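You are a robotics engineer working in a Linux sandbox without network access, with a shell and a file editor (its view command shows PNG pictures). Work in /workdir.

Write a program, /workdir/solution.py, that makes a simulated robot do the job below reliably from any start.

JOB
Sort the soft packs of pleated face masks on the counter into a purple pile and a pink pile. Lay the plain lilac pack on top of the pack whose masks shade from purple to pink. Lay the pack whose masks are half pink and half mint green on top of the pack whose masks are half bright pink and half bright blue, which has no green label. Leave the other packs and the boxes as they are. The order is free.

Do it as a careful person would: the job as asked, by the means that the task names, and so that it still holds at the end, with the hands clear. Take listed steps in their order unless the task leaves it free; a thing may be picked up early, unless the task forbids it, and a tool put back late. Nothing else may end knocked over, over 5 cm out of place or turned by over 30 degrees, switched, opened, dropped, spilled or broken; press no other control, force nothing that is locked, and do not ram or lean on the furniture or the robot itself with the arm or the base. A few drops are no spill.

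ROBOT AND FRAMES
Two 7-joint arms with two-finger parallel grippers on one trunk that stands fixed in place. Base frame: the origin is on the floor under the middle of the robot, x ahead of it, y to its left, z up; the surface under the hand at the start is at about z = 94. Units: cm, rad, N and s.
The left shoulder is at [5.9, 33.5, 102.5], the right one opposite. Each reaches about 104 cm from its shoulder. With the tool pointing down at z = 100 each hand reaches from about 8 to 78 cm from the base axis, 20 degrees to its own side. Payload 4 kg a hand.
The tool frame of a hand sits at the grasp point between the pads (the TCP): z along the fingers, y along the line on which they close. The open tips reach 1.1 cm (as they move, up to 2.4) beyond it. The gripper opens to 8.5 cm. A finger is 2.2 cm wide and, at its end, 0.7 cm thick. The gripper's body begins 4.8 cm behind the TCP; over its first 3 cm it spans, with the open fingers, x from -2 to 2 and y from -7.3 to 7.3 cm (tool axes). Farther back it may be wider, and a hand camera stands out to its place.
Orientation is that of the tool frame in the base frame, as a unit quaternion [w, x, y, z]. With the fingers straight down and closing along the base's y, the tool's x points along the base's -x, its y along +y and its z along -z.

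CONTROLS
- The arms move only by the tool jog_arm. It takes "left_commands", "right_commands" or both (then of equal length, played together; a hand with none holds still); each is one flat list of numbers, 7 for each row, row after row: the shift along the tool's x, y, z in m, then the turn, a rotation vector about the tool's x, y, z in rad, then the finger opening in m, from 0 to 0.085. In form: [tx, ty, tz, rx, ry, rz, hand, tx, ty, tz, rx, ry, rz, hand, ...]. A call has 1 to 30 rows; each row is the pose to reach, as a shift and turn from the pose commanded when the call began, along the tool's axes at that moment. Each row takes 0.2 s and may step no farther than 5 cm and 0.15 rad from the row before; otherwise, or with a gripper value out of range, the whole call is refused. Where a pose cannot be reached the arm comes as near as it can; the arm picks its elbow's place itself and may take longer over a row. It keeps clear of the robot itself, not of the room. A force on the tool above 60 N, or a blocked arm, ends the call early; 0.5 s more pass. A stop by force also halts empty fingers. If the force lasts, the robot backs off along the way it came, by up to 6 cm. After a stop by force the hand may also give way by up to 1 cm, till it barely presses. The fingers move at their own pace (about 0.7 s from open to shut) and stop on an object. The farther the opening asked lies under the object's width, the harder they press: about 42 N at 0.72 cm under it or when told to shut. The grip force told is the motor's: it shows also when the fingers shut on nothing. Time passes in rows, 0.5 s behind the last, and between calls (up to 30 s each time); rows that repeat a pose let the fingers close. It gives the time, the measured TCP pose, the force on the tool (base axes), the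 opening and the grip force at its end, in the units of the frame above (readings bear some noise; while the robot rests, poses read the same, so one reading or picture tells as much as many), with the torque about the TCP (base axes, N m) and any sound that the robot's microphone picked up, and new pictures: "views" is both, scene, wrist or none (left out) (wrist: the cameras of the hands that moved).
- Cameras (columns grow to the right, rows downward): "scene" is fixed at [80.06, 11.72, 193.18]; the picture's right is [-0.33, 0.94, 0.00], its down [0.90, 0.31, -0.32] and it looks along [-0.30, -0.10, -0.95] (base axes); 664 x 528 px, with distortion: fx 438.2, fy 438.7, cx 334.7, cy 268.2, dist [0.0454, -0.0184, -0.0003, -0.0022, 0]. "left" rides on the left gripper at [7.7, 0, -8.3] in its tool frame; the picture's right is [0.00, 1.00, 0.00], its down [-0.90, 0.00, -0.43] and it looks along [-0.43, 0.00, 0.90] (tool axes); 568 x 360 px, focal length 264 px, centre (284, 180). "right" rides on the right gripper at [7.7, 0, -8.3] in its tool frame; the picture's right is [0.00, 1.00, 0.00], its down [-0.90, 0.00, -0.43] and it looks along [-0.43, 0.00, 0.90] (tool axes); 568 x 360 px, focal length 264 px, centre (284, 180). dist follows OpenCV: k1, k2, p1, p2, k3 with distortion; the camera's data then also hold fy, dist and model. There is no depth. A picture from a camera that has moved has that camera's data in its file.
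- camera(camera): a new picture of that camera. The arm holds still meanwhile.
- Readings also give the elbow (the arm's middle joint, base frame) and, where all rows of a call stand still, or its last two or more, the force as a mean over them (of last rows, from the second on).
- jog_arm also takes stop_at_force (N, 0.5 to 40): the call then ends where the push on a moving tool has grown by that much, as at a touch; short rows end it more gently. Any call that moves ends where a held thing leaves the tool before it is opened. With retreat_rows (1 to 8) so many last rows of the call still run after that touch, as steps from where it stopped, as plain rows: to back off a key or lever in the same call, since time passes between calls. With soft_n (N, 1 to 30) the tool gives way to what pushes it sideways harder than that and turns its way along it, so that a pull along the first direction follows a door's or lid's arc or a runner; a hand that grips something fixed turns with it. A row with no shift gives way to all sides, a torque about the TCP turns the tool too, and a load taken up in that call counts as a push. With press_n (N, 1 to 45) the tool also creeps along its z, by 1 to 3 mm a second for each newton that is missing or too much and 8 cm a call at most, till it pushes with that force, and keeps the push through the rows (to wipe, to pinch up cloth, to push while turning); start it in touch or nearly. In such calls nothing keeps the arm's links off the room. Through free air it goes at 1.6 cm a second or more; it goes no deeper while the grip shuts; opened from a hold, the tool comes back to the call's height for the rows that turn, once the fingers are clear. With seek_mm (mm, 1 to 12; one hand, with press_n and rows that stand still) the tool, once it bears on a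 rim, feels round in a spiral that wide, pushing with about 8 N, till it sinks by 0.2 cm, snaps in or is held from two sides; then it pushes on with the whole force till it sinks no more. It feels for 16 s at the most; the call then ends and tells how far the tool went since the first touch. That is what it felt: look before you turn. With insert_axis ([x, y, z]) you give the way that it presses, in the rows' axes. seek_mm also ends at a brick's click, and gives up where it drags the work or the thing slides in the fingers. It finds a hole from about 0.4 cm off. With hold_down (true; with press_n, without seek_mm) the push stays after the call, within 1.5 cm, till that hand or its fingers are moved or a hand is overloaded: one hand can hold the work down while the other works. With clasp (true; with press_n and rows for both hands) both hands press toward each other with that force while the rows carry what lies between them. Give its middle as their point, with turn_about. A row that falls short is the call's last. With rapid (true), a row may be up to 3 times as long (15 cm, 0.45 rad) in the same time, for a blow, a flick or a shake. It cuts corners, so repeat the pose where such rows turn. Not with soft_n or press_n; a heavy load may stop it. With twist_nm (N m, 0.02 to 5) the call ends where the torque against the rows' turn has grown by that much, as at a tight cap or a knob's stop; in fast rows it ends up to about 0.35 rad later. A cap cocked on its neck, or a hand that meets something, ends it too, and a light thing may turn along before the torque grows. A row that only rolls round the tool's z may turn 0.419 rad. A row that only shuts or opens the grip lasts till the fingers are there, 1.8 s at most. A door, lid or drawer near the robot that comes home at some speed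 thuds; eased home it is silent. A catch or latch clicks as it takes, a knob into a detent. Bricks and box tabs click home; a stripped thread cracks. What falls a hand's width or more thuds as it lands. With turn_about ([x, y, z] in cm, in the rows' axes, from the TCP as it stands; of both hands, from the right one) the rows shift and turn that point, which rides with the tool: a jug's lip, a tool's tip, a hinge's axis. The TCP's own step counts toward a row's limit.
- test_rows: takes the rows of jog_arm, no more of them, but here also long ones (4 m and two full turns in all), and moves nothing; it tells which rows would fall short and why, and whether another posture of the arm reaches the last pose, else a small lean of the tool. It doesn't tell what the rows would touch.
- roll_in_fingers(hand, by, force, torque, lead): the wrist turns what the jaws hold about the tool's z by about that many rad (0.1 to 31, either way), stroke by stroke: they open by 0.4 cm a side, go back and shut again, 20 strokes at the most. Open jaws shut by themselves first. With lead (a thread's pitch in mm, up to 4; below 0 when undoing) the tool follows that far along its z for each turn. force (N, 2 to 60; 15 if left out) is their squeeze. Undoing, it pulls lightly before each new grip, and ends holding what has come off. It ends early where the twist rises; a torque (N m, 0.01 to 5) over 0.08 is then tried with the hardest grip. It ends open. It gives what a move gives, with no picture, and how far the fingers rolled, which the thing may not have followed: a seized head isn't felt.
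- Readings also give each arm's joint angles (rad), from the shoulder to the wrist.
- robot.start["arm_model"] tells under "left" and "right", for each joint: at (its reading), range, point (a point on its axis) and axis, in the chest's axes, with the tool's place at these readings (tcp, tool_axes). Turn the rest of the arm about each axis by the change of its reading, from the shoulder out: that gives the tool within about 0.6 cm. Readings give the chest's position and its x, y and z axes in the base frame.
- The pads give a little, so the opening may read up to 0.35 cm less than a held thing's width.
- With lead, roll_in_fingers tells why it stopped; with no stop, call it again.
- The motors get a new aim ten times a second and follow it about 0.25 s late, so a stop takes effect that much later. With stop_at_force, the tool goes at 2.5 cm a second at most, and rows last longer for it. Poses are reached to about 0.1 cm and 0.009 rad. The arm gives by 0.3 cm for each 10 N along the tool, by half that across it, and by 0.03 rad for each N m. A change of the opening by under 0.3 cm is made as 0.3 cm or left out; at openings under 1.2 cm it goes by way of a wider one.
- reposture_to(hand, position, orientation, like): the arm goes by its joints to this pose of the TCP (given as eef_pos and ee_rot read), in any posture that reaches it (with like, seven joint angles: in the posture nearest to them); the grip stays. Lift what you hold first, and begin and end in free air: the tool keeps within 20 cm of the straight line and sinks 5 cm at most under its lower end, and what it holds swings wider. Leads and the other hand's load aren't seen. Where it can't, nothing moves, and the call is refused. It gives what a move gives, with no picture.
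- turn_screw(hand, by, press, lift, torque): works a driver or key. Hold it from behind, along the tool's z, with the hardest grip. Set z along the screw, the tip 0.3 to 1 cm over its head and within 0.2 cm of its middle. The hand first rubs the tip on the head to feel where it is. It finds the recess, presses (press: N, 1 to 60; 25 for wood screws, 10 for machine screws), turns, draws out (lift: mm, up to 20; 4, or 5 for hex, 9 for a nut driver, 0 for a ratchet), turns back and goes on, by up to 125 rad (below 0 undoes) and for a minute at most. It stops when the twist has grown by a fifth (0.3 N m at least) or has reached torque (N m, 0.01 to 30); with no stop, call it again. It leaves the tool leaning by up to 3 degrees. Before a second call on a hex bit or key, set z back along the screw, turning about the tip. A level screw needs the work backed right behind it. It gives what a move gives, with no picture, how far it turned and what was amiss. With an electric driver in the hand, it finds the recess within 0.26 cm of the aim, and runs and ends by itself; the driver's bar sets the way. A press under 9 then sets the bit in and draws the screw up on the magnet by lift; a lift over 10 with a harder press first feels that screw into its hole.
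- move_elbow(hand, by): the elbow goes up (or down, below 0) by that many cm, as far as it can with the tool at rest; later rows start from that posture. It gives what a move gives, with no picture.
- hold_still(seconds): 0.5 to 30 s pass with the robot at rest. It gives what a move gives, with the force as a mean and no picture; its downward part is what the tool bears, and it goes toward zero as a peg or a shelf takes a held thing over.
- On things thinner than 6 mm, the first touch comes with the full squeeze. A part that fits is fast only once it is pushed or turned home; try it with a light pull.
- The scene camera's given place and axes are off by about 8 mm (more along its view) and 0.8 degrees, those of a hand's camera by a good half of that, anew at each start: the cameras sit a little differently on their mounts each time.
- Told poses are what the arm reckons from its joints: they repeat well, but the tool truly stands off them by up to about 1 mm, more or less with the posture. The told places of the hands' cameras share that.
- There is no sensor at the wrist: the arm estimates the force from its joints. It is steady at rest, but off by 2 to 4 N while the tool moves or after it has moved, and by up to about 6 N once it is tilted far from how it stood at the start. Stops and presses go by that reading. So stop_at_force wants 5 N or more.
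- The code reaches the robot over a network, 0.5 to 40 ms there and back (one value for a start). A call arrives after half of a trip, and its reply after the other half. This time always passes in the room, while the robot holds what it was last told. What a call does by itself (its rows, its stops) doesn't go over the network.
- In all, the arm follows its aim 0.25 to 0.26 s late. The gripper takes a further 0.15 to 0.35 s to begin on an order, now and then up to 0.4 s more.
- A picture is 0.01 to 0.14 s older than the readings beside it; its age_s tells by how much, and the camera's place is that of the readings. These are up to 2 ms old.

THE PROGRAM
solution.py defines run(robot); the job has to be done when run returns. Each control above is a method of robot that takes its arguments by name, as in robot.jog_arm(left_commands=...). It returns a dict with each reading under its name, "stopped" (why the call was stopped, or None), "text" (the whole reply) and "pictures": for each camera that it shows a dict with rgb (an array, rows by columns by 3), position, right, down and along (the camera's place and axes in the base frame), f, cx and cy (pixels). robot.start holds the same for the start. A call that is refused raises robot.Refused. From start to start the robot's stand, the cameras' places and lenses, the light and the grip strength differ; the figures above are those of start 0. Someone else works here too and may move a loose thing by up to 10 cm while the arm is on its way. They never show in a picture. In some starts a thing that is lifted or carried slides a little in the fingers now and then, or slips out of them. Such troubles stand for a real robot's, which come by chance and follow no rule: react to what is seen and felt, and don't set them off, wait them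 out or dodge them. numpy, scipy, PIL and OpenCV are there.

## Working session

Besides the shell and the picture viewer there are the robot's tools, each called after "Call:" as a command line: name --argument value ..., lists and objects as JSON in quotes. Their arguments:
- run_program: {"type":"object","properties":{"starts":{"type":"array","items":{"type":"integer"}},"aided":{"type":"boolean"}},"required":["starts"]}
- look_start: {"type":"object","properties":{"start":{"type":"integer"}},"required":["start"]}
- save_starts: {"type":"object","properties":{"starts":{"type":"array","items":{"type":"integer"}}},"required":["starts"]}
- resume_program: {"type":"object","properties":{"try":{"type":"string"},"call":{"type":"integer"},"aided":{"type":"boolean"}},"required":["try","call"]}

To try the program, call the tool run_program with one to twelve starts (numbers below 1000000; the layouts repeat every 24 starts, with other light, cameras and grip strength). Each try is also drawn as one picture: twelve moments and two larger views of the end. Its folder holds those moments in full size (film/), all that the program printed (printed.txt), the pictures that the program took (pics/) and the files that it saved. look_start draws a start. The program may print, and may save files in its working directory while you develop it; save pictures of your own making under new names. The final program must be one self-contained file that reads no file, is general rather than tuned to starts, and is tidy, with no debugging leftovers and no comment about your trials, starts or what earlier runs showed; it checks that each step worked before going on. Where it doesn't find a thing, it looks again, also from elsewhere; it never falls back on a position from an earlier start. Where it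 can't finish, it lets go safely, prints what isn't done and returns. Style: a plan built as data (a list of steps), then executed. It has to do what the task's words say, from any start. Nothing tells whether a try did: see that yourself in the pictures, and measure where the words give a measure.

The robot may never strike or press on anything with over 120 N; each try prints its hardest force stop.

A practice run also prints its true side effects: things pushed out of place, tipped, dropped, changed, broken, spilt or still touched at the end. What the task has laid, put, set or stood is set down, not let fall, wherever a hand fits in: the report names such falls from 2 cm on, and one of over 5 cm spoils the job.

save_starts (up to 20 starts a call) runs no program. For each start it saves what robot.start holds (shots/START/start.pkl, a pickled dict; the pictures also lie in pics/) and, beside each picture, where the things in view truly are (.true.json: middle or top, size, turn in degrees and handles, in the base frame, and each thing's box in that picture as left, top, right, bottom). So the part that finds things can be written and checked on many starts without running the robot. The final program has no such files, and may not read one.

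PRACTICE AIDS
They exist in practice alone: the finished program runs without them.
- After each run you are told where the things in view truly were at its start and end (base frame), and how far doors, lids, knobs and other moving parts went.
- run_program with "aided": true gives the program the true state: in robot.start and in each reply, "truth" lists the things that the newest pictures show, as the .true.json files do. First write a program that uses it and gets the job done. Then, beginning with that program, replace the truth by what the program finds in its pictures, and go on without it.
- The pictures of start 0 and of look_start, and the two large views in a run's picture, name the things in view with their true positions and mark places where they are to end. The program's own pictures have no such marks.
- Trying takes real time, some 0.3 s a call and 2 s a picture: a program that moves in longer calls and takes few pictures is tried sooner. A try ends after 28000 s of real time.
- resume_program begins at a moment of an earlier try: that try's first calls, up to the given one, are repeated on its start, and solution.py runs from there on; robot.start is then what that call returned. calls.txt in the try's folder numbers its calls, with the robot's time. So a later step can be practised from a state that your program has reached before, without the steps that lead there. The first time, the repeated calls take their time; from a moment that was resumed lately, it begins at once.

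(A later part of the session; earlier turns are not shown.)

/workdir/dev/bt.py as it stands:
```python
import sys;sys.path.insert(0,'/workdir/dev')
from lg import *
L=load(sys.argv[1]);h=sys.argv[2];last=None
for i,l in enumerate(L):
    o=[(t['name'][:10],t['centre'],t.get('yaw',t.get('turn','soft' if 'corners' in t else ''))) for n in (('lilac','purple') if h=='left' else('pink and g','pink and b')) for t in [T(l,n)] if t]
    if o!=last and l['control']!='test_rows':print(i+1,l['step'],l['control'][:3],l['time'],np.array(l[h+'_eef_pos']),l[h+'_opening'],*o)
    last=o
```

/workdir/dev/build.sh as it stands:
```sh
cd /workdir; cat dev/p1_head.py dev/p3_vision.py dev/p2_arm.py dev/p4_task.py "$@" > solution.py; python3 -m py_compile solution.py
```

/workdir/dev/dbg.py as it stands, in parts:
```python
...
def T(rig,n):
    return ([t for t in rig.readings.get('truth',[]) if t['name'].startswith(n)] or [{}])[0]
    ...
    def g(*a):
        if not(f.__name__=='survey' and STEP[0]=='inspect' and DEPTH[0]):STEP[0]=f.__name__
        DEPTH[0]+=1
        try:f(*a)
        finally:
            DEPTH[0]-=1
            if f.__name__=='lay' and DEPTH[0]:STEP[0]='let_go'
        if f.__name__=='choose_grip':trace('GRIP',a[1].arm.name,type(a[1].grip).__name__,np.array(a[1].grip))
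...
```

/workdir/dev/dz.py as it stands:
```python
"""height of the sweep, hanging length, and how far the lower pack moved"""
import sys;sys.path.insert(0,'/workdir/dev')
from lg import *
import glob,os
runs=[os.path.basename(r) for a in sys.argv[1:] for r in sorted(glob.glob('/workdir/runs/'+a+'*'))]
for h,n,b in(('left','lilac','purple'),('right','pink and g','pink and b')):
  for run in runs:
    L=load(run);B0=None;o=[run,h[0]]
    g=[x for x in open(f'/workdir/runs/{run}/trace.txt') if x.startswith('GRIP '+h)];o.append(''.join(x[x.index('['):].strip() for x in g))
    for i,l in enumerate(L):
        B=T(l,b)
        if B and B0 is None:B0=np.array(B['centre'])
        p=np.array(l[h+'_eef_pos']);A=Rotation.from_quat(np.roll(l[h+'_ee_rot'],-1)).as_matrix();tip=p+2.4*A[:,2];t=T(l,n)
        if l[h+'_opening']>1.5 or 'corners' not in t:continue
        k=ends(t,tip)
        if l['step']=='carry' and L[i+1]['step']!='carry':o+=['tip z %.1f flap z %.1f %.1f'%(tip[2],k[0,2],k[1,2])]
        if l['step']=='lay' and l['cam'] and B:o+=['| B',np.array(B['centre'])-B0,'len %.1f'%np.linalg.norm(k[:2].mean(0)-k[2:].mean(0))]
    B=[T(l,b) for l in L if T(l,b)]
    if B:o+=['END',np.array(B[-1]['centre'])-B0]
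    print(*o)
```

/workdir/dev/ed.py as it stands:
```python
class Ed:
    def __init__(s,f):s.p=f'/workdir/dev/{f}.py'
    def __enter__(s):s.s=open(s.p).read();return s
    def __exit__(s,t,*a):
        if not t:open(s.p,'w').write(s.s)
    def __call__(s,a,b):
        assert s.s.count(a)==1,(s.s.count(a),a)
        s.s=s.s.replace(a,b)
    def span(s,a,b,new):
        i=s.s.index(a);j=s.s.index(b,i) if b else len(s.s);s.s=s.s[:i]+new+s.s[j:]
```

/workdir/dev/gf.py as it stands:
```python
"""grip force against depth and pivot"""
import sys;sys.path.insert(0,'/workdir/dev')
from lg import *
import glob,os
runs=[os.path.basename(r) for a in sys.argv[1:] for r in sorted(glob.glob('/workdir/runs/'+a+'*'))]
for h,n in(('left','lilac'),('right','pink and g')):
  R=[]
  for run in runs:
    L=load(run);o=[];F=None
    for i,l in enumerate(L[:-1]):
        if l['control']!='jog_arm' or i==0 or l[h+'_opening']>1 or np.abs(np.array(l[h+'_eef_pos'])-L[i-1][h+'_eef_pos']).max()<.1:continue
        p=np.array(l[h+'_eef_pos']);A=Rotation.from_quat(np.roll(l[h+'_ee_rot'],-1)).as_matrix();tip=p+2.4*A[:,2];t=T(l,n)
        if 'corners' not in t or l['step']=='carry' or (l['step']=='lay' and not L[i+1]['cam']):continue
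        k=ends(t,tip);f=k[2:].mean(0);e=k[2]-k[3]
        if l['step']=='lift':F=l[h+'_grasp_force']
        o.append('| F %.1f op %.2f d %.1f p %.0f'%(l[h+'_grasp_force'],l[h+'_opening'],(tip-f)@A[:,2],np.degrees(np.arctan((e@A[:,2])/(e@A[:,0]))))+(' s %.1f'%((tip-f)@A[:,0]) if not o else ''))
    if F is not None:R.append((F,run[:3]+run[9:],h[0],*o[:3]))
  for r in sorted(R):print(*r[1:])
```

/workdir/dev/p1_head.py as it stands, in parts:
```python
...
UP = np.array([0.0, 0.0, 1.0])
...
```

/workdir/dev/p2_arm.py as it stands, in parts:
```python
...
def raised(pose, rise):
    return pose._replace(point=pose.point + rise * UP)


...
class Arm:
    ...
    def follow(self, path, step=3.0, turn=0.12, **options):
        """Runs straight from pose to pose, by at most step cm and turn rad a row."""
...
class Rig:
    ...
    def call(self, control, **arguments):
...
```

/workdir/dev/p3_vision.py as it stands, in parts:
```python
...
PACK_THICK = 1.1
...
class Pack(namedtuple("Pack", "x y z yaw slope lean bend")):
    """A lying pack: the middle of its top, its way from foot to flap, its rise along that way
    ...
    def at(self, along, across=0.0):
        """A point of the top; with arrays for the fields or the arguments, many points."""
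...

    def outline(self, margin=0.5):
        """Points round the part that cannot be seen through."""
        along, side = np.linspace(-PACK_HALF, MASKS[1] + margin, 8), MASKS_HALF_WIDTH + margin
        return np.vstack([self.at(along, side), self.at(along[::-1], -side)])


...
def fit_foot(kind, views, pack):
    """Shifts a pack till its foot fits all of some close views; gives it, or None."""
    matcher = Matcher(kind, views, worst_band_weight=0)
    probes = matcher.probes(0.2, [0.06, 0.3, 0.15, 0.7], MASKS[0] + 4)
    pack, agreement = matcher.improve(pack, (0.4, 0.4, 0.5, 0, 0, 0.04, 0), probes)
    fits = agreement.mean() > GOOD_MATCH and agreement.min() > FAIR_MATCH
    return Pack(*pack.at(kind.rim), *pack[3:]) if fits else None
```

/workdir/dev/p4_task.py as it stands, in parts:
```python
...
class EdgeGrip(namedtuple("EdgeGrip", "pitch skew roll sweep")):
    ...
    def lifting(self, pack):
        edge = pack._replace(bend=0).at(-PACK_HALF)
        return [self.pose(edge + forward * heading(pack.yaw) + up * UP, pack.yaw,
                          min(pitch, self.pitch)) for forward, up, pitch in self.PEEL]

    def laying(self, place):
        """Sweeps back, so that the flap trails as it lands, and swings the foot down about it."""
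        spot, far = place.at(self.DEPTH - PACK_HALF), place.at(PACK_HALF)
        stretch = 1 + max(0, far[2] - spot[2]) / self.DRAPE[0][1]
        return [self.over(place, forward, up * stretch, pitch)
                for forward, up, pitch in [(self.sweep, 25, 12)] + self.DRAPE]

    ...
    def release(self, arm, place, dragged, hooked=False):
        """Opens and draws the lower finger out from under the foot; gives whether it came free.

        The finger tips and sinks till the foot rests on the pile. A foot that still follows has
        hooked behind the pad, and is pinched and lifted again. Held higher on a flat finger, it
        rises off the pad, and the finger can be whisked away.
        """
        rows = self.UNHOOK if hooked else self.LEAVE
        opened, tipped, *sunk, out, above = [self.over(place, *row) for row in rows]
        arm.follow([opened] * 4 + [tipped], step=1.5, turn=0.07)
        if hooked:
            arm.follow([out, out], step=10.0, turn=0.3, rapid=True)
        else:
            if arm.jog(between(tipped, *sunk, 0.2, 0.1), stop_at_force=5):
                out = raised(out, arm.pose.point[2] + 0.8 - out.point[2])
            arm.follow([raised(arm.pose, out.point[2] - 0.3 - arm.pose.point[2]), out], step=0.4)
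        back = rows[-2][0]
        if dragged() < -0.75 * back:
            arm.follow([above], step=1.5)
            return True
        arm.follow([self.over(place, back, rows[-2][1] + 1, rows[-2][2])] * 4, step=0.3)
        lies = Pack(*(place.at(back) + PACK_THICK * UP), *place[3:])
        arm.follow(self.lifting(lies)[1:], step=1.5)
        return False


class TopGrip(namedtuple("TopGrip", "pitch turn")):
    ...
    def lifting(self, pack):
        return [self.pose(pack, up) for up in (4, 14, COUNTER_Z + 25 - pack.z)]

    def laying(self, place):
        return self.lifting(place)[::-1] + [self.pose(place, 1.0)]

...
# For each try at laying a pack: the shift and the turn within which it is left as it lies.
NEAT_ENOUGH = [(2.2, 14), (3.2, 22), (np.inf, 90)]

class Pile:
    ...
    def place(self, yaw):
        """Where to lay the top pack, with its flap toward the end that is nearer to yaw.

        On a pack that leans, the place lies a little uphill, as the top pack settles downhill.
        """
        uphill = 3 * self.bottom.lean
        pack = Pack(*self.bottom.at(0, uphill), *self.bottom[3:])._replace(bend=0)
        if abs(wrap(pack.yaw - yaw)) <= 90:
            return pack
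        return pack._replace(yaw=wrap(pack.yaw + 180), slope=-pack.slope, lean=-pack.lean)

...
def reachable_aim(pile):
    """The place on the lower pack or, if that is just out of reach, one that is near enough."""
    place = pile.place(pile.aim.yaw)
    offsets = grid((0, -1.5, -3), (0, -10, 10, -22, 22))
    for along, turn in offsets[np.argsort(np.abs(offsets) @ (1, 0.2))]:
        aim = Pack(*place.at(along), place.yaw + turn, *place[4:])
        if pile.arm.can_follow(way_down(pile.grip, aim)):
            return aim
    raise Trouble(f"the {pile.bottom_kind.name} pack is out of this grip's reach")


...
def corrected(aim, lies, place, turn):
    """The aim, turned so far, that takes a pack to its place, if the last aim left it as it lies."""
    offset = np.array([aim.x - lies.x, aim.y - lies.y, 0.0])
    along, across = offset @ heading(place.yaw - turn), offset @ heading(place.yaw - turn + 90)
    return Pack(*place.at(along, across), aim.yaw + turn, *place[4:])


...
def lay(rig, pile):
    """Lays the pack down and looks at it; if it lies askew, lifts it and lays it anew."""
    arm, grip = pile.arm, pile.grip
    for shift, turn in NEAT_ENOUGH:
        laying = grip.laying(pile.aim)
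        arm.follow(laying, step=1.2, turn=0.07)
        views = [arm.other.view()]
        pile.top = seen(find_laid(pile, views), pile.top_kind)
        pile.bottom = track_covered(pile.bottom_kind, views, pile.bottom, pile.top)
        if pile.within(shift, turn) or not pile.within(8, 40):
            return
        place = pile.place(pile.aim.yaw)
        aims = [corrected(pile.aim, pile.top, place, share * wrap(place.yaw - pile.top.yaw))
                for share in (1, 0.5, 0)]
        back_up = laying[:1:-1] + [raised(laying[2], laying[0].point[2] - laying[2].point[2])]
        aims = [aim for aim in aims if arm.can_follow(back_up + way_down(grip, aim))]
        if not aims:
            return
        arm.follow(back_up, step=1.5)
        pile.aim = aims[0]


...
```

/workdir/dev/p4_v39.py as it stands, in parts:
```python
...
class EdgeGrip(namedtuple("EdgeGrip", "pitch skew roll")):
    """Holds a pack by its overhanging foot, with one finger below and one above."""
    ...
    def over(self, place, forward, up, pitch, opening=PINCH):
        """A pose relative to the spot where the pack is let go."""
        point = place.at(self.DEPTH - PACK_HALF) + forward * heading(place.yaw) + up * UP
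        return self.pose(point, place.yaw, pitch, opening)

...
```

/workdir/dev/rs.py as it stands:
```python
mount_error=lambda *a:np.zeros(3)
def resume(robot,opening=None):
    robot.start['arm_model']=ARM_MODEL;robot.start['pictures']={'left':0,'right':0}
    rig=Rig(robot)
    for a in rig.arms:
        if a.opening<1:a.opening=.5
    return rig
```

```bash
cd /workdir/dev; python3 ly.py 062 | cut -c1-240; python3 dz.py 062 | grep " l " | cut -c1-240; python3 gf.py 062 | cut -c1-160; for s in 61 78; do python3 bt.py 062_start$s left | grep "lay\|carry\|let_go" | cut -c1-170; done;  grep -h "take jog.* op 0\." ../runs/062_start{2001,78,61,57}/trace.txt | cut -c1-70
```

```text
062_start2001 l [ 50.   0. 180.  22.] | d 3.4 p -3 | lay d 3.2 p 0 e -0.3 -0.1 -3 | END -0.2 -0.2 -3
062_start3002 l [ 50.   0. 180.  22.] | d 3.3 p 0 | lay d 2.9 p 1 e -0.8 0.2 -4 | END -0.4 -0.1 -4
062_start4003 l [ 42.   0. 180.  22.] | d 3.1 p -0 | lay d 2.9 p 1 e 0.2 0.0 -4 | END 0.4 0.0 -5
062_start57 l [ 50.   0. 180.  22.] | d 3.2 p -2 | lay d 2.7 p 10 e -0.0 1.2 6 | END 0.8 1.1 4
062_start58 l [ 42.   0. 180.  22.] | d 2.1 p -2 | lay d 2.0 p 2 e 0.7 0.4 -3 | END 0.8 0.3 -5
062_start60875 l [ 42.   0. 180.  22.] | d 3.1 p -2 | lay d 2.9 p 2 e 0.2 0.1 -3 | END 0.4 -0.1 -4
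062_start61 l [ 50.   0. 180.  22.] | d 2.3 p 9 | lay d 2.1 p 7 e 1.1 1.6 2 | lay d 2.0 p -3 e 0.8 3.2 -8 | lay d 2.1 p 0 e -1.3 0.2 23 | END -1.2 0.3 22
062_start78 l [ 50.   0. 180.  22.] | d 2.6 p 3 | lay d 2.3 p 10 e 1.2 1.6 4 | lay d 2.1 p 4 e 0.6 2.4 -3 | END 1.2 2.2 -3
062_start2001 r [35.  0.  0. 22.] | d 3.3 p -2 | lay d 3.1 p -9 e -0.5 1.0 10 | lay d 3.1 p -6 e -0.1 -1.5 -8 | END -1.6 -1.0 -7
062_start3002 r [35.   0.   0.  14.5] | d 2.8 p 11 | lay d 2.7 p 9 e -0.4 -1.2 -9 | END 0.4 -1.3 -10
062_start4003 r [35.   0.   0.  14.5] | d 3.0 p 2 | lay d 2.5 p 2 e 0.7 -0.8 -1 | END 0.9 -0.9 -1
062_start57 r [35.  0.  0. 22.] | d 2.4 p -16 | lay d 2.6 p -7 e 1.0 1.3 6 | END 1.3 1.6 6
062_start58 r [35.   0.   0.  14.5] | d 3.3 p -0 | lay d 2.9 p -2 e -0.3 0.2 3 | END -0.6 0.1 5
062_start60875 r [35.   0.   0.  14.5] | d 3.0 p 1 | lay d 2.8 p 3 e -0.0 -1.2 -3 | END 0.5 -1.1 -3
062_start61 r [35.  0.  0. 22.] | d 3.2 p -1 | lay d 3.1 p 2 e -0.1 -0.6 -0 | END 0.1 -0.6 1
062_start78 r [35.   0.   0.  14.5] | d 2.6 p 6 | lay d 2.5 p 3 e 0.7 -0.8 -1 | END 1.2 -0.6 -2
062_start2001 l [ 50.   0. 180.  22.] tip z 122.9 flap z 102.3 102.2 | B [0. 0. 0.] len 24.8 END [-0.3 -0.1 -0.1]
062_start3002 l [ 50.   0. 180.  22.] tip z 122.5 flap z 103.0 105.0 | B [-0.1  0.   0. ] len 24.7 END [-0.3 -0.1 -0.1]
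062_start4003 l [ 42.   0. 180.  22.] tip z 122.7 flap z 102.0 105.0 | B [0. 0. 0.] len 24.8 END [-0.3 -0.1 -0.1]
062_start57 l [ 50.   0. 180.  22.] tip z 122.0 flap z 100.9 100.6 | B [-0.1  0.   0. ] len 24.8 END [-0.2  0.1 -0.9]
062_start58 l [ 42.   0. 180.  22.] tip z 123.2 flap z 100.3 100.2 | B [-0.1  0.   0. ] len 24.8 END [-0.3 -0.1 -0.1]
062_start60875 l [ 42.   0. 180.  22.] tip z 123.7 flap z 102.8 105.8 | B [-0.1  0.   0. ] len 24.8 END [-0.1  0.  -0.3]
062_start61 l [ 50.   0. 180.  22.] tip z 122.4 flap z 100.6 100.2 | B [-0.1  0.   0. ] len 24.9 | B [-4.7 -0.1 -0.7] len 24.9 | B [-4.9 -0.2 -0.8] len 24.7 END [-5.4 -0.3 -0.9]
062_start78 l [ 50.   0. 180.  22.] tip z 122.5 flap z 101.8 101.0 | B [-0.1  0.   0. ] len 24.8 | B [-2.6  0.1 -0.4] len 24.9 END [-2.6  0.1 -0.6]
06258 l | F 0.3 op 0.40 d 2.0 p -1 s 0.2 | F 0.3 op 0.40 d 2.1 p -2 | F 0.1 op 0.36 d 2.0 p 2
0624003 l | F 0.8 op 0.33 d 3.0 p 0 s -0.1 | F 0.8 op 0.40 d 3.1 p -0 | F 0.3 op 0.33 d 2.9 p 1
06261 l | F 0.3 op 0.36 d 2.0 p 1 s -0.1 | F 1.0 op 0.43 d 2.3 p 9 | F 0.2 op 0.36 d 2.1 p 7
06260875 l | F 0.2 op 0.29 d 3.0 p -1 s -0.0 | F 1.3 op 0.36 d 3.1 p -2 | F 0.5 op 0.32 d 2.9 p 2
06257 l | F 2.7 op 0.30 d 3.0 p 0 s -0.2 | F 1.4 op 0.27 d 3.2 p -2 | F 1.9 op 0.27 d 2.7 p 10
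0622001 l | F 0.0 op 0.32 d 3.3 p -1 s 0.1 | F 1.5 op 0.36 d 3.4 p -3 | F 0.9 op 0.29 d 3.2 p 0
0623002 l | F 11.4 op 0.16 d 3.2 p -1 s 0.1 | F 1.9 op 0.24 d 3.3 p 0 | F 2.2 op 0.19 d 2.9 p 1
06278 l | F 4.5 op 0.20 d 2.9 p 1 s -0.1 | F 3.4 op 0.20 d 2.5 p 2 | F 3.8 op 0.23 d 2.6 p 3
0624003 r | F 27.9 op 0.15 d 3.0 p -0 s -0.0 | F 1.0 op 0.45 d 3.0 p 2 | F 0.5 op 0.35 d 2.5 p 2
06258 r | F 11.3 op 0.20 d 3.2 p 1 s 0.5 | F 1.0 op 0.23 d 3.3 p -0 | F 1.6 op 0.23 d 2.9 p -2
06260875 r | F 0.7 op 0.32 d 2.9 p -0 s 0.5 | F 1.5 op 0.36 d 3.0 p 1 | F 0.6 op 0.32 d 2.8 p 3
06257 r | F 2.1 op 0.30 d 2.6 p 1 s -0.0 | F 2.0 op 0.30 d 2.4 p -16 | F 2.1 op 0.30 d 2.6 p -7
0623002 r | F 1.7 op 0.45 d 2.8 p 0 s 0.1 | F 2.1 op 0.40 d 2.8 p 11 | F 1.2 op 0.35 d 2.7 p 9
06261 r | F 30.1 op 0.17 d 3.0 p 2 s 0.6 | F 2.8 op 0.24 d 3.2 p -1 | F 2.2 op 0.24 d 3.1 p 2
06278 r | F 36.3 op 0.16 d 2.9 p 6 s 0.2 | F 3.3 op 0.20 d 2.6 p 6 | F 3.6 op 0.20 d 2.5 p 3
0622001 r | F 36.4 op 0.16 d 2.8 p 0 s 0.6 | F 3.6 op 0.20 d 3.3 p -2 | F 3.3 op 0.20 d 3.1 p -9
19 carry jog 48.2 [ 71.  -19.1 122.8] 0.43 ('lilac mask', [73.2, -24.2, 112.8], 'soft') ('purple and', [66.6, -9.8, 96.2], 23.0)
21 carry cam 48.2 [ 71.  -19.1 122.8] 0.43 ('lilac mask', [73.1, -24.2, 112.8], 'soft') ('purple and', [66.6, -9.8, 96.2], 23.0)
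23 lay jog 54.8 [ 63.5   0.5 102.3] 0.31 ('lilac mask', [68.5, -10.2, 98.5], 'soft') ('purple and', [66.5, -9.8, 96.2], 23.0)
24 lay jog 55.8 [ 63.2   0.9 100.3] 0.36 ('lilac mask', [68.4, -10.2, 97.9], 'soft') ('purple and', [66.5, -9.8, 96.2], 23.0)
29 lay jog 60.7 [ 67.   -8.7 122.8] 0.43 ('lilac mask', [68.8, -13.4, 112.0], 'soft') ('purple and', [62.2, -9.9, 95.5], 41.0)
30 lay jog 67.2 [ 63.4  -1.  108.3] 0.36 ('lilac mask', [65.9, -10.6, 100.8], 'soft') ('purple and', [62.1, -9.9, 95.5], 42.0)
31 lay jog 69.5 [ 62.    2.3 100.1] 0.31 ('lilac mask', [65.2, -9.4, 97.4], 'soft') ('purple and', [61.9, -9.9, 95.5], 42.0)
36 lay jog 74.6 [ 65.5  -7.2 122.7] 0.41 ('lilac mask', [66.8, -12.1, 111.9], 'soft') ('purple and', [61.9, -9.9, 95.5], 42.0)
37 lay jog 81.2 [ 55.8  -2.8 108.7] 0.36 ('lilac mask', [62.5, -9.5, 101.0], 'soft') ('purple and', [61.8, -10.0, 95.4], 43.0)
38 lay jog 83.5 [ 52.8  -0.6 100.5] 0.31 ('lilac mask', [61.4, -8.7, 97.5], 'soft') ('purple and', [61.7, -10.0, 95.4], 43.0)
40 let_go jog 86.0 [ 53.9  -1.3 101.2] 5.04 ('lilac mask', [61.5, -8.8, 97.3], 'soft') ('purple and', [61.7, -10.0, 95.4], 43.0)
41 let_go jog 88.3 [ 52.9  -0.4 100.3] 5.04 ('lilac mask', [61.5, -8.8, 96.7], 'soft') ('purple and', [61.7, -10.0, 95.4], 43.0)
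65 carry jog 132.5 [ 42.8  45.9 128.9] 8.52 ('lilac mask', [61.4, -8.9, 96.6], 'soft') ('purple and', [61.5, -10.0, 95.4], 43.0)
70 lay jog 140.9 [ 42.8  45.9 128.9] 8.52 ('lilac mask', [61.3, -8.9, 96.6], 'soft') ('purple and', [61.4, -10.0, 95.4], 43.0)
72 let_go jog 143.2 [ 42.8  45.9 128.9] 8.52 ('lilac mask', [61.3, -8.9, 96.6], 'soft') ('purple and', [61.4, -10.0, 95.3], 43.0)
74 let_go jog 147.4 [ 42.8  45.9 128.9] 8.52 ('lilac mask', [61.2, -8.9, 96.6], 'soft') ('purple and', [61.3, -10.0, 95.3], 43.0)
76 let_go jog 150.5 [ 42.8  45.9 128.9] 8.52 ('lilac mask', [61.2, -8.9, 96.6], 'soft') ('purple and', [61.3, -10.1, 95.3], 43.0)
19 carry jog 42.3 [ 80.5 -19.5 123. ] 0.23 ('lilac mask', [82.0, -25.7, 113.6], 'soft') ('purple and', [76.6, -9.8, 96.2], 23.0)
21 carry cam 42.3 [ 80.5 -19.5 123. ] 0.23 ('lilac mask', [82.1, -25.6, 113.5], 'soft') ('purple and', [76.6, -9.8, 96.2], 23.0)
23 lay jog 49.0 [ 73.6  -0.2 102.6] 0.23 ('lilac mask', [78.7, -10.7, 98.6], 'soft') ('purple and', [76.6, -9.8, 96.2], 23.0)
24 lay jog 49.9 [ 73.3   0.5 100.5] 0.23 ('lilac mask', [78.5, -10.3, 98.0], 'soft') ('purple and', [76.5, -9.8, 96.2], 23.0)
29 lay jog 54.8 [ 76.8  -9.2 123. ] 0.23 ('lilac mask', [78.8, -14.8, 112.8], 'soft') ('purple and', [74.1, -9.7, 95.8], 33.0)
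30 lay jog 61.3 [ 73.4  -1.4 108.4] 0.2 ('lilac mask', [76.8, -11.0, 101.1], 'soft') ('purple and', [74.0, -9.7, 95.8], 33.0)
31 lay jog 63.7 [ 72.4   2.1 100.5] 0.2 ('lilac mask', [76.4, -9.3, 97.7], 'soft') ('purple and', [74.0, -9.7, 95.8], 33.0)
33 let_go jog 66.1 [ 72.7   0.8 101.1] 4.95 ('lilac mask', [76.5, -9.9, 97.4], 'soft') ('purple and', [74.0, -9.7, 95.8], 33.0)
34 let_go jog 68.4 [ 72.3   2.2 100.1] 4.95 ('lilac mask', [76.4, -9.9, 96.7], 'soft') ('purple and', [74.0, -9.7, 95.6], 'soft')
35 let_go jog 70.3 [ 71.6   4.4 100.4] 4.95 ('lilac mask', [76.5, -9.9, 96.7], 'soft') ('purple and', [74.0, -9.7, 95.6], 'soft')
68 let_go jog 129.2 [ 42.8  45.9 128.9] 8.5 ('lilac mask', [76.5, -9.9, 96.8], 'soft') ('purple and', [74.0, -9.7, 95.6], 'soft')
17 take jog_ 30.7 left [ 23.6  16.8 103.7] op 0.32 F [0.4, -0.9, 0.5] 
48 take jog_ 85.3 right [ 23.5 -10.5 103.2] op 0.16 F [1.4, 0.1, 1.7] 
49 take jog_ 87.0 right [ 23.5 -10.5 103.3] op 0.2 F [-0.2, 0.6, 2.8] 
15 take jog_ 29.7 left [ 33.6  17.1 103.5] op 0.2 F [0.7, 1.3, 2.4] 
16 take jog_ 31.9 left [ 33.7  17.1 103.6] op 0.2 F [0.0, 0.0, 1.1] 
54 take jog_ 99.7 right [ 33.6 -10.7 103.3] op 0.16 F [0.1, 0.2, -2.1]
55 take jog_ 101.5 right [ 33.6 -10.7 103.3] op 0.2 F [1.1, 0.6, -0.9]
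16 take jog_ 38.0 left [ 23.5  17.2 103.4] op 0.36 F [-1.0, 1.0, 1.0] 
61 take jog_ 119.8 right [ 23.4 -10.6 103.1] op 0.17 F [1.2, 0.3, 1.7]
62 take jog_ 121.5 right [ 23.4 -10.5 103.2] op 0.24 F [1.3, -0.2, 1.9
17 take jog_ 30.5 left [ 23.6  17.2 103.6] op 0.3 F [-0.9, -0.1, -1.1]
48 take jog_ 84.9 right [ 23.2 -11.  103.3] op 0.3 F [-0.7, -4.2, 0.0]
```

```bash
cd /workdir/dev; grep -n "def " p4_v39.py | tr '\n' ';' | cut -c1-1500; echo; grep "fit 2[0-9] " ../runs/062_start61/trace.txt ../runs/062_start78/trace.txt | cut -c1-170; cat > xg.py <<'E'
def show(rig,tag):
    t,b=T(rig,'lilac'),T(rig,'purple');k=np.array(t['corners']);k=k[np.argsort(k[:,1])];d=k[:2].mean(0)-k[2:].mean(0)
    print(tag,'top',t['centre'],'yaw %.0f'%np.degrees(np.arctan2(d[1],d[0])),'flap',k[0],k[1],'pp',b.get('centre'),b.get('yaw',b.get('turn')))
def here(arm):
    p=arm.pose;z=p.axes[:,2];yaw=np.degrees(np.arctan2(z[1],z[0]));g=EdgeGrip(50,0,180,22)
    pl=Pack(0,0,0,yaw,0,0,0);d=p.point-g.over(pl,0,1.7,38).point;return g,Pack(*d,yaw,0,0,0)
def run(robot):
    rig=resume(robot);arm=rig.arms[0];g,aim=here(arm)
    for row in [(0,1.7,38),(1,4.5,38),(3.2,9,36),(6.5,13.5,32),(10.5,17,24),(10.5,20,24),(10.5,22.5,24),(10.5,25,24)]:
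        arm.follow([g.over(aim,*row)],step=1.5);rig.call('camera',camera='right');show(rig,row)
E
cd ..; sh dev/build.sh dev/dbg.py dev/am.py dev/rs.py dev/xg.py; sed -n 22,26p runs/062_start61/calls.txt
```

```text
5:def seen(pack, kind):;11:def pitched(yaw, pitch):;31:    def choices(cls):;36:    def pose(self, point, yaw, pitch, opening=PINCH, depth=0.0):;44:    def at_foot(self, pack, forward, up, opening=WIDE_OPEN):;49:    def over(self, place, forward, up, pitch, opening=PINCH):;54:    def approach(self, pack):;59:    def lifting(self, pack):;64:    def laying(self, place):;70:    def leaving(self, place):;73:    def take(self, arm, kind, pack):;86:    def release(self, arm, place, look, hooked=False):;111:    def choices(cls):;116:    def pose(self, pack, up, opening=0.0):;123:    def approach(self, pack):;126:    def lifting(self, pack):;129:    def laying(self, place):;132:    def leaving(self, place):;135:    def take(self, arm, kind, pack):;148:    def release(self, arm, place, look, hooked=False):;170:    def __init__(self, top_kind, bottom_kind):;176:    def __str__(self):;179:    def place(self, yaw):;190:    def within(self, shift, turn):;195:def lookout_pose(eye, point):;205:def go_to_lookout(arm, lookouts=LOOKOUTS[0]):;221:def survey(rig, pile):;239:def choose_grip(rig, pile):;258:def whole_way(grip, pack, place):;262:def take(rig, pile):;269:def lift(rig, pile):;276:def carry(rig, pile):;291:def corrected(aim, lies, place, turn):;298:def look_at_laid(rig, pile):;304:def lay(rig, pile):;324:def let_go(rig, pile):;332:def inspect(rig, pile):;338:def free_hand(pile):;365:def make_plan(piles):;371:def execute(rig, plan):;388:def attempt(action, subject):;395:def run(robot):

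../runs/062_start61/trace.txt:   fit 21 purple and pink [ 67.   -9.9  96.9 111.9] [-0.01 -0.17  0.23  9.    0.    0.86] foot [ 71.6  -21.41  96.03]
../runs/062_start61/trace.txt:   fit 25 lilac [ 69.  -11.1  98.1 -66.6] [ 0.01  0.17 -0.5   9.    0.6 ] foot [ 64.14   0.03 100.09]
../runs/062_start61/trace.txt:   fit 25 purple and pink [ 66.8  -9.9  96.9 113. ] [-0.01 -0.17  0.23  9.    0.52] foot [ 71.65 -21.34  96.03]
../runs/062_start78/trace.txt:   fit 21 purple and pink [ 76.8 -10.4  97.1 110.2] [-0.01 -0.17  0.21  9.    0.    0.77] foot [ 81.09 -22.1   96.28]
../runs/062_start78/trace.txt:   fit 25 lilac [ 78.9 -11.7  98.3 -66.9] [ 0.01  0.17 -0.5   9.    0.58] foot [ 74.14  -0.53 100.29]
../runs/062_start78/trace.txt:   fit 25 purple and pink [ 76.6 -10.3  97.1 111.5] [-0.01 -0.17  0.21  9.    0.46] foot [ 81.13 -21.91  96.28]
22 48.3 s test_rows
23 54.8 s jog_arm
24 55.8 s jog_arm
25 55.8 s camera
26 55.9 s test_rows
```

Call:
resume_program --try "062_start61" --call 24 --aided true

```text
start 61: the program ran to its end; ended at 64 s after 16 calls; force stops 0; side effects: masks lilac is still touched; picture: runs/063_start61/film.png
truly, at the start (base frame, cm): lilac mask pack middle [35.0, 17.0, 101.3], turned -90.0 degrees; purple and pink mask pack middle [66.6, -9.8, 96.2], turned 23.0 degrees; pink and green mask pack middle [35.1, -11.0, 100.5], turned -90.0 degrees; pink and blue mask pack middle [73.2, 16.3, 96.0], turned 101.0 degrees; berry chew bar middle [38.0, -11.0, 95.2], turned 1.0 degrees; berry chew bar middle [35.5, -11.0, 95.2], turned 0.0 degrees; pink sweets box middle [33.5, -11.0, 96.7], turned 0.0 degrees; berry chew bar middle [33.0, -11.0, 95.2], turned -1.0 degrees; soap box middle [40.5, 17.0, 99.1], turned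 -90.0 degrees; soap box middle [40.5, 17.0, 95.7], turned -90.0 degrees; kitchen scale tare button middle [40.9, 37.5, 95.9], slid to -0.0 (shut 0.0, open 0.2); green-label mask pack middle [67.0, -2.1, 95.5], turned 6.0 degrees; kitchen scale middle [49.5, 43.0, 94.9], turned -90.0 degrees; kids mask pack middle [78.2, -11.2, 96.4], turned 128.0 degrees; kids mask pack middle [73.7, -42.8, 94.6], turned 76.0 degrees; green-label mask pack middle [69.4, 27.8, 95.2], turned 95.0 degrees
truly, at the end (base frame, cm): lilac mask pack middle [69.1, -13.0, 112.4]; purple and pink mask pack middle [66.4, -9.8, 96.2], turned 23.0 degrees; pink and green mask pack middle [35.1, -11.0, 100.5], turned -90.0 degrees; pink and blue mask pack middle [73.2, 16.4, 96.0], turned 101.0 degrees; green-label mask pack middle [67.0, -2.1, 95.5], turned 6.0 degrees; kids mask pack middle [78.2, -11.2, 96.4], turned 128.0 degrees; white mask pack middle [80.8, 1.5, 95.3], turned -167.0 degrees; berry chew bar middle [38.0, -11.0, 95.2], turned 1.0 degrees; berry chew bar middle [35.5, -11.0, 95.2], turned 0.0 degrees; white mask pack middle [82.1, 18.7, 95.8], turned -170.0 degrees; pink sweets box middle [33.5, -11.0, 96.7], turned 0.0 degrees; soap box middle [40.5, 17.0, 99.1], turned -90.0 degrees; berry chew bar middle [33.0, -11.0, 95.2], turned -1.0 degrees
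truly, parts that move: kitchen scale tare button slides from 0 (shut) to 2 (open) mm: -0 at the start, -0 to -0 on the way, -0 at the end
(0, 1.7, 38) top [68.4, -10.2, 97.9] yaw -65 flap [ 68.1 -24.1  96.4] [ 79.3 -19.   98. ] pp [66.5, -9.8, 96.2] 23.0
(1, 4.5, 38) top [68.5, -10.4, 98.7] yaw -64 flap [ 68.  -24.1  96.3] [ 79.3 -19.   97.9] pp [66.5, -9.8, 96.2] 23.0
(3.2, 9, 36) top [68.7, -11.0, 100.5] yaw -64 flap [ 67.9 -24.   96.4] [ 79.3 -19.   97.8] pp [66.5, -9.8, 96.2] 23.0
(6.5, 13.5, 32) top [69.4, -13.0, 103.1] yaw -64 flap [ 67.9 -24.2  95.1] [ 79.5 -19.7  96.5] pp [66.5, -9.8, 96.2] 23.0
(10.5, 17, 24) top [70.2, -15.2, 105.4] yaw -63 flap [ 67.7 -24.2  95. ] [ 79.3 -19.6  95.8] pp [66.5, -9.8, 96.2] 23.0
(10.5, 20, 24) top [69.4, -14.8, 107.9] yaw -69 flap [ 65.7 -22.7  97.1] [ 77.4 -18.7  97.5] pp [66.4, -9.8, 96.2] 23.0
(10.5, 22.5, 24) top [69.6, -13.0, 109.9] yaw -56 flap [ 66.  -18.6  97.6] [ 76.8 -12.3  98. ] pp [66.4, -9.8, 96.2] 23.0
(10.5, 25, 24) top [69.1, -13.0, 112.4] yaw -62 flap [ 64.7 -18.  100.1] [ 75.5 -11.8 100. ] pp [66.4, -9.8, 96.2] 23.0
```

```bash
cd /workdir/dev; python3 - <<'E'
s=open('xg.py').read();s=s[:s.index('def run')]+'''def run(robot):
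    rig=resume(robot);arm=rig.arms[0];g,aim0=here(arm);aim=aim0
    for back,(al,ac) in [(3.5,(0,0)),(3.5,(1,0)),(3.5,(0,-3)),(3.5,(.5,1)),(3.5,(-1,-1.5)),(3.5,(0,0)),(0,(0,0)),(0,(.5,0)),(0,(0,0))]:
        L=g.laying(Pack(*aim.at(-back),*aim[3:]))
        arm.follow(L[-2:1:-1]+[raised(L[2],L[0].point[2]-L[2].point[2])],step=1.5);rig.call('camera',camera='right');show(rig,('up',back))
        aim=Pack(*aim0.at(al,ac),*aim0[3:])
        arm.follow(g.laying(aim),step=1.2,turn=.07);rig.call('camera',camera='right');show(rig,('  laid',al,ac))
'''
open('xg.py','w').write(s)
E
cd ..; sh dev/build.sh dev/dbg.py dev/am.py dev/rs.py dev/xg.py
```

```text
(no output)
```

Call:
resume_program --try "062_start61" --call 24 --aided true

```text
start 61: the program ran to its end; ended at 185 s after 45 calls; force stops 0; side effects: masks lilac is still touched; picture: runs/064_start61/film.png
truly, at the start (base frame, cm): lilac mask pack middle [35.0, 17.0, 101.3], turned -90.0 degrees; purple and pink mask pack middle [66.6, -9.8, 96.2], turned 23.0 degrees; pink and green mask pack middle [35.1, -11.0, 100.5], turned -90.0 degrees; pink and blue mask pack middle [73.2, 16.3, 96.0], turned 101.0 degrees; berry chew bar middle [38.0, -11.0, 95.2], turned 1.0 degrees; berry chew bar middle [35.5, -11.0, 95.2], turned 0.0 degrees; pink sweets box middle [33.5, -11.0, 96.7], turned 0.0 degrees; berry chew bar middle [33.0, -11.0, 95.2], turned -1.0 degrees; soap box middle [40.5, 17.0, 99.1], turned -90.0 degrees; soap box middle [40.5, 17.0, 95.7], turned -90.0 degrees; kitchen scale tare button middle [40.9, 37.5, 95.9], slid to -0.0 (shut 0.0, open 0.2); green-label mask pack middle [67.0, -2.1, 95.5], turned 6.0 degrees; kitchen scale middle [49.5, 43.0, 94.9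], turned -90.0 degrees; kids mask pack middle [78.2, -11.2, 96.4], turned 128.0 degrees; kids mask pack middle [73.7, -42.8, 94.6], turned 76.0 degrees; green-label mask pack middle [69.4, 27.8, 95.2], turned 95.0 degrees
truly, at the end (base frame, cm): lilac mask pack middle [66.1, -12.3, 97.3]; purple and pink mask pack middle [65.3, -9.8, 95.9], turned 28.0 degrees; pink and green mask pack middle [35.1, -11.0, 100.5], turned -90.0 degrees; pink and blue mask pack middle [72.7, 17.0, 95.9], turned 99.0 degrees; green-label mask pack middle [67.0, -2.2, 95.3], turned 6.0 degrees; white mask pack middle [80.6, 1.5, 95.3], turned -166.0 degrees; kids mask pack middle [78.2, -12.0, 96.2], turned 123.0 degrees; white mask pack middle [82.1, 18.7, 95.8], turned -170.0 degrees; soap box middle [40.5, 17.0, 99.1], turned -90.0 degrees; soap box middle [40.5, 17.0, 95.7], turned -90.0 degrees; green-label mask pack middle [69.2, 28.4, 95.2], turned 94.0 degrees; berry chew bar middle [35.5, -11.0, 95.2], turned 0.0 degrees; pink sweets box middle [33.5, -11.0, 96.7], turned 0.0 degrees; berry chew bar middle [33.0, -11.0, 95.2], turned -1.0 degrees; soap box middle [33.5, 17.0, 99.1], turned -90.0 degrees; soap box middle [33.5, 17.0, 95.7], turned -90.0 degrees
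truly, parts that move: kitchen scale tare button slides from 0 (shut) to 2 (open) mm: -0 at the start, -0 to -0 on the way, -0 at the end
('up', 3.5) top [67.7, -10.2, 111.8] yaw -67 flap [ 63.1 -15.8  99.8] [74.1 -9.7 99.4] pp [66.5, -9.8, 96.2] 23.0
('  laid', 0, 0) top [66.9, -10.8, 97.7] yaw -73 flap [ 64.5 -24.4  95.3] [ 76.3 -21.1  97.6] pp [66.4, -9.8, 96.1] 23.0
('up', 3.5) top [66.8, -10.2, 111.9] yaw -80 flap [ 61.2 -15.3 100.1] [ 72.8 -10.5  99.3] pp [66.4, -9.8, 96.2] 23.0
('  laid', 1, 0) top [68.8, -11.2, 97.9] yaw -64 flap [ 68.7 -25.1  96.1] [ 79.9 -19.8  97.6] pp [66.3, -9.8, 96.1] 24.0
('up', 3.5) top [68.4, -10.3, 111.7] yaw -153 flap [ 64.2 -14.7  99.1] [ 60.4  -9.4 122.4] pp [66.3, -9.8, 96.2] 24.0
('  laid', 0, -3) top [65.0, -11.6, 97.4] yaw -68 flap [ 63.9 -25.3  94.7] [ 75.4 -21.   97.4] pp [66.2, -9.8, 96.1] 24.0
('up', 3.5) top [64.4, -11.0, 111.8] yaw -71 flap [ 59.4 -15.9  99.7] [ 70.6 -10.4  99.3] pp [66.2, -9.8, 96.1] 24.0
('  laid', 0.5, 1) top [69.1, -10.6, 97.9] yaw -67 flap [ 68.3 -24.5  96.2] [ 79.7 -19.7  97.7] pp [66.1, -9.8, 96.1] 25.0
('up', 3.5) top [68.2, -10.1, 111.6] yaw -73 flap [ 63.2 -15.5  99.6] [74.3 -9.7 98.9] pp [66.0, -9.8, 96.1] 25.0
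('  laid', -1, -1.5) top [65.9, -10.3, 97.6] yaw -70 flap [ 64.4 -24.   95.4] [ 76.  -20.   97.7] pp [65.9, -9.8, 96.0] 26.0
('up', 3.5) top [64.8, -8.9, 111.5] yaw -84 flap [ 58.8 -12.7  99.5] [70.3 -8.  98.7] pp [65.9, -9.8, 96.1] 26.0
('  laid', 0, 0) top [66.0, -11.3, 97.4] yaw -79 flap [ 62.4 -24.6  94.6] [ 74.5 -22.4  97. ] pp [65.8, -9.8, 96.0] 26.0
('up', 0) top [66.8, -12.4, 111.4] yaw -99 flap [ 59.8 -15.1  99.6] [ 73.2 -10.9 114.5] pp [65.7, -9.8, 96.0] 27.0
('  laid', 0, 0) top [66.2, -11.4, 97.5] yaw -77 flap [ 63.  -24.8  94.7] [ 75.1 -22.3  97.2] pp [65.6, -9.8, 96.0] 27.0
('up', 0) top [67.5, -12.2, 111.1] yaw -162 flap [ 61.1 -15.   99. ] [ 61.3 -10.9 122.8] pp [65.5, -9.8, 96.0] 27.0
('  laid', 0.5, 0) top [67.3, -12.0, 97.5] yaw -73 flap [ 65.  -25.6  95. ] [ 76.9 -22.2  97. ] pp [65.4, -9.8, 95.9] 28.0
('up', 0) top [67.8, -12.7, 110.6] yaw -161 flap [ 61.4 -15.3  98.4] [ 61.7 -12.1 122.6] pp [65.4, -9.8, 96.0] 28.0
('  laid', 0, 0) top [66.1, -12.3, 97.3] yaw -78 flap [ 62.7 -25.6  94.4] [ 74.8 -23.3  96.9] pp [65.3, -9.8, 95.9] 28.0
```

```bash
cd /workdir/dev; python3 - <<'E'
import re
s=open('xg.py').read();s=re.sub(r'in \[\(3\.5,\(0,0\)\).*\]:','in [(3.5,(0,0)),(3.5,(.5,.5)),(3.5,(0,1)),(3.5,(0,.5)),(0,(0,.5)),(0,(0,1)),(0,(0,0))]:',s);open('xg.py','w').write(s)
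from ed import Ed
with Ed('p3_vision') as R:
    R("""    def outline(self""","""    def shifted(self, along, across=0.0, up=0.0):
        return Pack(*(self.at(along, across) + up * UP), *self[3:])

    def outline(self""")
    R("Pack(*pack.at(kind.rim), *pack[3:]) if fits","pack.shifted(kind.rim) if fits")
with Ed('p4_task') as R:
    R("""        lies = Pack(*(place.at(back) + PACK_THICK * UP), *place[3:])
        arm.follow(self.lifting(lies)[1:], step=1.5)
""","""        arm.follow(self.lifting(place.shifted(back, up=PACK_THICK))[1:], step=1.5)
""")
    R("""        uphill = 3 * self.bottom.lean
        pack = Pack(*self.bottom.at(0, uphill), *self.bottom[3:])._replace(bend=0)
""","""        pack = self.bottom.shifted(0, 3 * self.bottom.lean)._replace(bend=0)
""")
    R("aim = Pack(*place.at(along), place.yaw + turn, *place[4:])","aim = place.shifted(along)._replace(yaw=place.yaw + turn)")
    R("return Pack(*place.at(along, across), aim.yaw + turn, *place[4:])","return place.shifted(along, across)._replace(yaw=aim.yaw + turn)")
    R("""def take(rig, pile):""","""def way_back_up(grip, place):
    \"\"\"Lifts a laid pack again, drawing it back so that its flap cannot catch the pile's edge.\"\"\"
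    high, _, *lower, _ = grip.laying(place.shifted(-3.5))
    return lower[::-1] + [raised(lower[0], high.point[2] - lower[0].point[2])]


def take(rig, pile):""")
    R("""        laying = grip.laying(pile.aim)
        arm.follow(laying, step=1.2, turn=0.07)
        views""","""        arm.follow(grip.laying(pile.aim), step=1.2, turn=0.07)
        views""")
    R("back_up = laying[:1:-1] + [raised(laying[2], laying[0].point[2] - laying[2].point[2])]","back_up = way_back_up(grip, pile.aim)")
    R("NEAT_ENOUGH = [(2.2, 14), (3.2, 22), (np.inf, 90)]","NEAT_ENOUGH = [(2.6, 18), (3.2, 25), (np.inf, 90)]")
E
cd ..; sh dev/build.sh dev/dbg.py dev/am.py dev/rs.py dev/xg.py; sed -n 23,25p runs/062_start78/calls.txt
```

```text
23 49.0 s jog_arm
24 49.9 s jog_arm
25 49.9 s camera
```

Call:
resume_program --try "062_start78" --call 24 --aided true

```text
start 78: the program crashed; ended at 74 s after 10 calls; force stops 0; side effects: masks lilac is still touched; picture: runs/065_start78/film.png
truly, at the start (base frame, cm): lilac mask pack middle [45.0, 17.0, 101.3], turned -90.0 degrees; purple and pink mask pack middle [76.6, -9.8, 96.2], turned 23.0 degrees; pink and green mask pack middle [45.1, -11.0, 100.5], turned -90.0 degrees; pink and blue mask pack middle [83.2, 16.3, 96.0], turned 101.0 degrees; soap box middle [43.5, 17.0, 99.1], turned -90.0 degrees; soap box middle [50.5, 17.0, 99.1], turned -90.0 degrees; soap box middle [43.5, 17.0, 95.7], turned -90.0 degrees; pink sweets box middle [43.5, -11.0, 96.7], turned 0.0 degrees; soap box middle [50.5, 17.0, 95.7], turned -90.0 degrees; berry chew bar middle [45.5, -11.0, 95.2], turned 0.0 degrees; kitchen scale tare button middle [50.9, 37.5, 95.9], slid to -0.0 (shut 0.0, open 0.2); berry chew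 bar middle [48.0, -11.0, 95.2], turned 1.0 degrees; kitchen scale middle [59.5, 43.0, 94.9], turned -90.0 degrees
truly, at the end (base frame, cm): lilac mask pack middle [82.3, -24.3, 112.9]; purple and pink mask pack middle [76.4, -9.8, 96.2], turned 23.0 degrees; pink and green mask pack middle [45.1, -11.0, 100.5], turned -90.0 degrees; pink and blue mask pack middle [83.2, 16.4, 96.0], turned 100.0 degrees; kids mask pack middle [88.2, -11.2, 96.4], turned 128.0 degrees; green-label mask pack middle [77.0, -2.0, 95.5], turned 6.0 degrees; white mask pack middle [90.8, 1.5, 95.3], turned -167.0 degrees; kids mask pack middle [83.7, -42.8, 94.6], turned 76.0 degrees; berry chew bar middle [48.0, -11.0, 95.2], turned 1.0 degrees; pink sweets box middle [43.5, -11.0, 96.7], turned 0.0 degrees
truly, parts that move: kitchen scale tare button slides from 0 (shut) to 2 (open) mm: -0 at the start, -0 to -0 on the way, -0 at the end
('up', 3.5) top [77.8, -11.4, 112.7] yaw -69 flap [ 73.3 -17.6 101.1] [ 83.9 -11.1 100.3] pp [76.5, -9.8, 96.2] 23.0
('  laid', 0, 0) top [78.2, -10.7, 97.9] yaw -67 flap [ 77.3 -24.6  96. ] [ 88.8 -19.9  97.8] pp [76.5, -9.8, 96.1] 23.0
('up', 3.5) top [77.6, -11.6, 112.3] yaw -74 flap [ 72.6 -17.3 100.6] [ 83.8 -11.9  99.8] pp [76.4, -9.8, 96.2] 23.0
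!! 8 72.8 ['left hand out of reach, approached as far as the arm can: row 13 (row 13: joint 4 at its end (1 is at the shoulder); short by 1.3 ']
Traceback (most recent call last):
  File "solution.py", line 515, in call
    reply = getattr(self.robot, control)(**arguments)
Refused: row 1 steps farther than a row can; nothing moved

The above exception was the direct cause of the following exception:

Traceback (most recent call last):
  File "solution.py", line 1033, in run
    arm.follow(g.laying(aim),step=1.2,turn=.07);rig.call('camera',camera='right');show(rig,('  laid',al,ac))
    ~~~~~~~~~~^^^^^^^^^^^^^^^^^^^^^^^^^^^^^^^^^
  File "solution.py", line 479, in follow
    if self.jog(poses[first:first + MAX_ROWS], **options):
       ~~~~~~~~^^^^^^^^^^^^^^^^^^^^^^^^^^^^^^^^^^^^^^^^^^
  File "solution.py", line 493, in jog
    self.rig.call("jog_arm", **self._commands(poses), **options)
    ~~~~~~~~~~~~~^^^^^^^^^^^^^^^^^^^^^^^^^^^^^^^^^^^^^^^^^^^^^^^
  File "solution.py", line 981, in _dbg_call
    try:r=_call(self,control,**a)
          ~~~~~^^^^^^^^^^^^^^^^^^
  File "solution.py", line 519, in call
    raise Trouble(f"{control} was refused: {refusal}") from refusal
<run_path>.Trouble: jog_arm was refused: row 1 steps farther than a row can; nothing moved
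```

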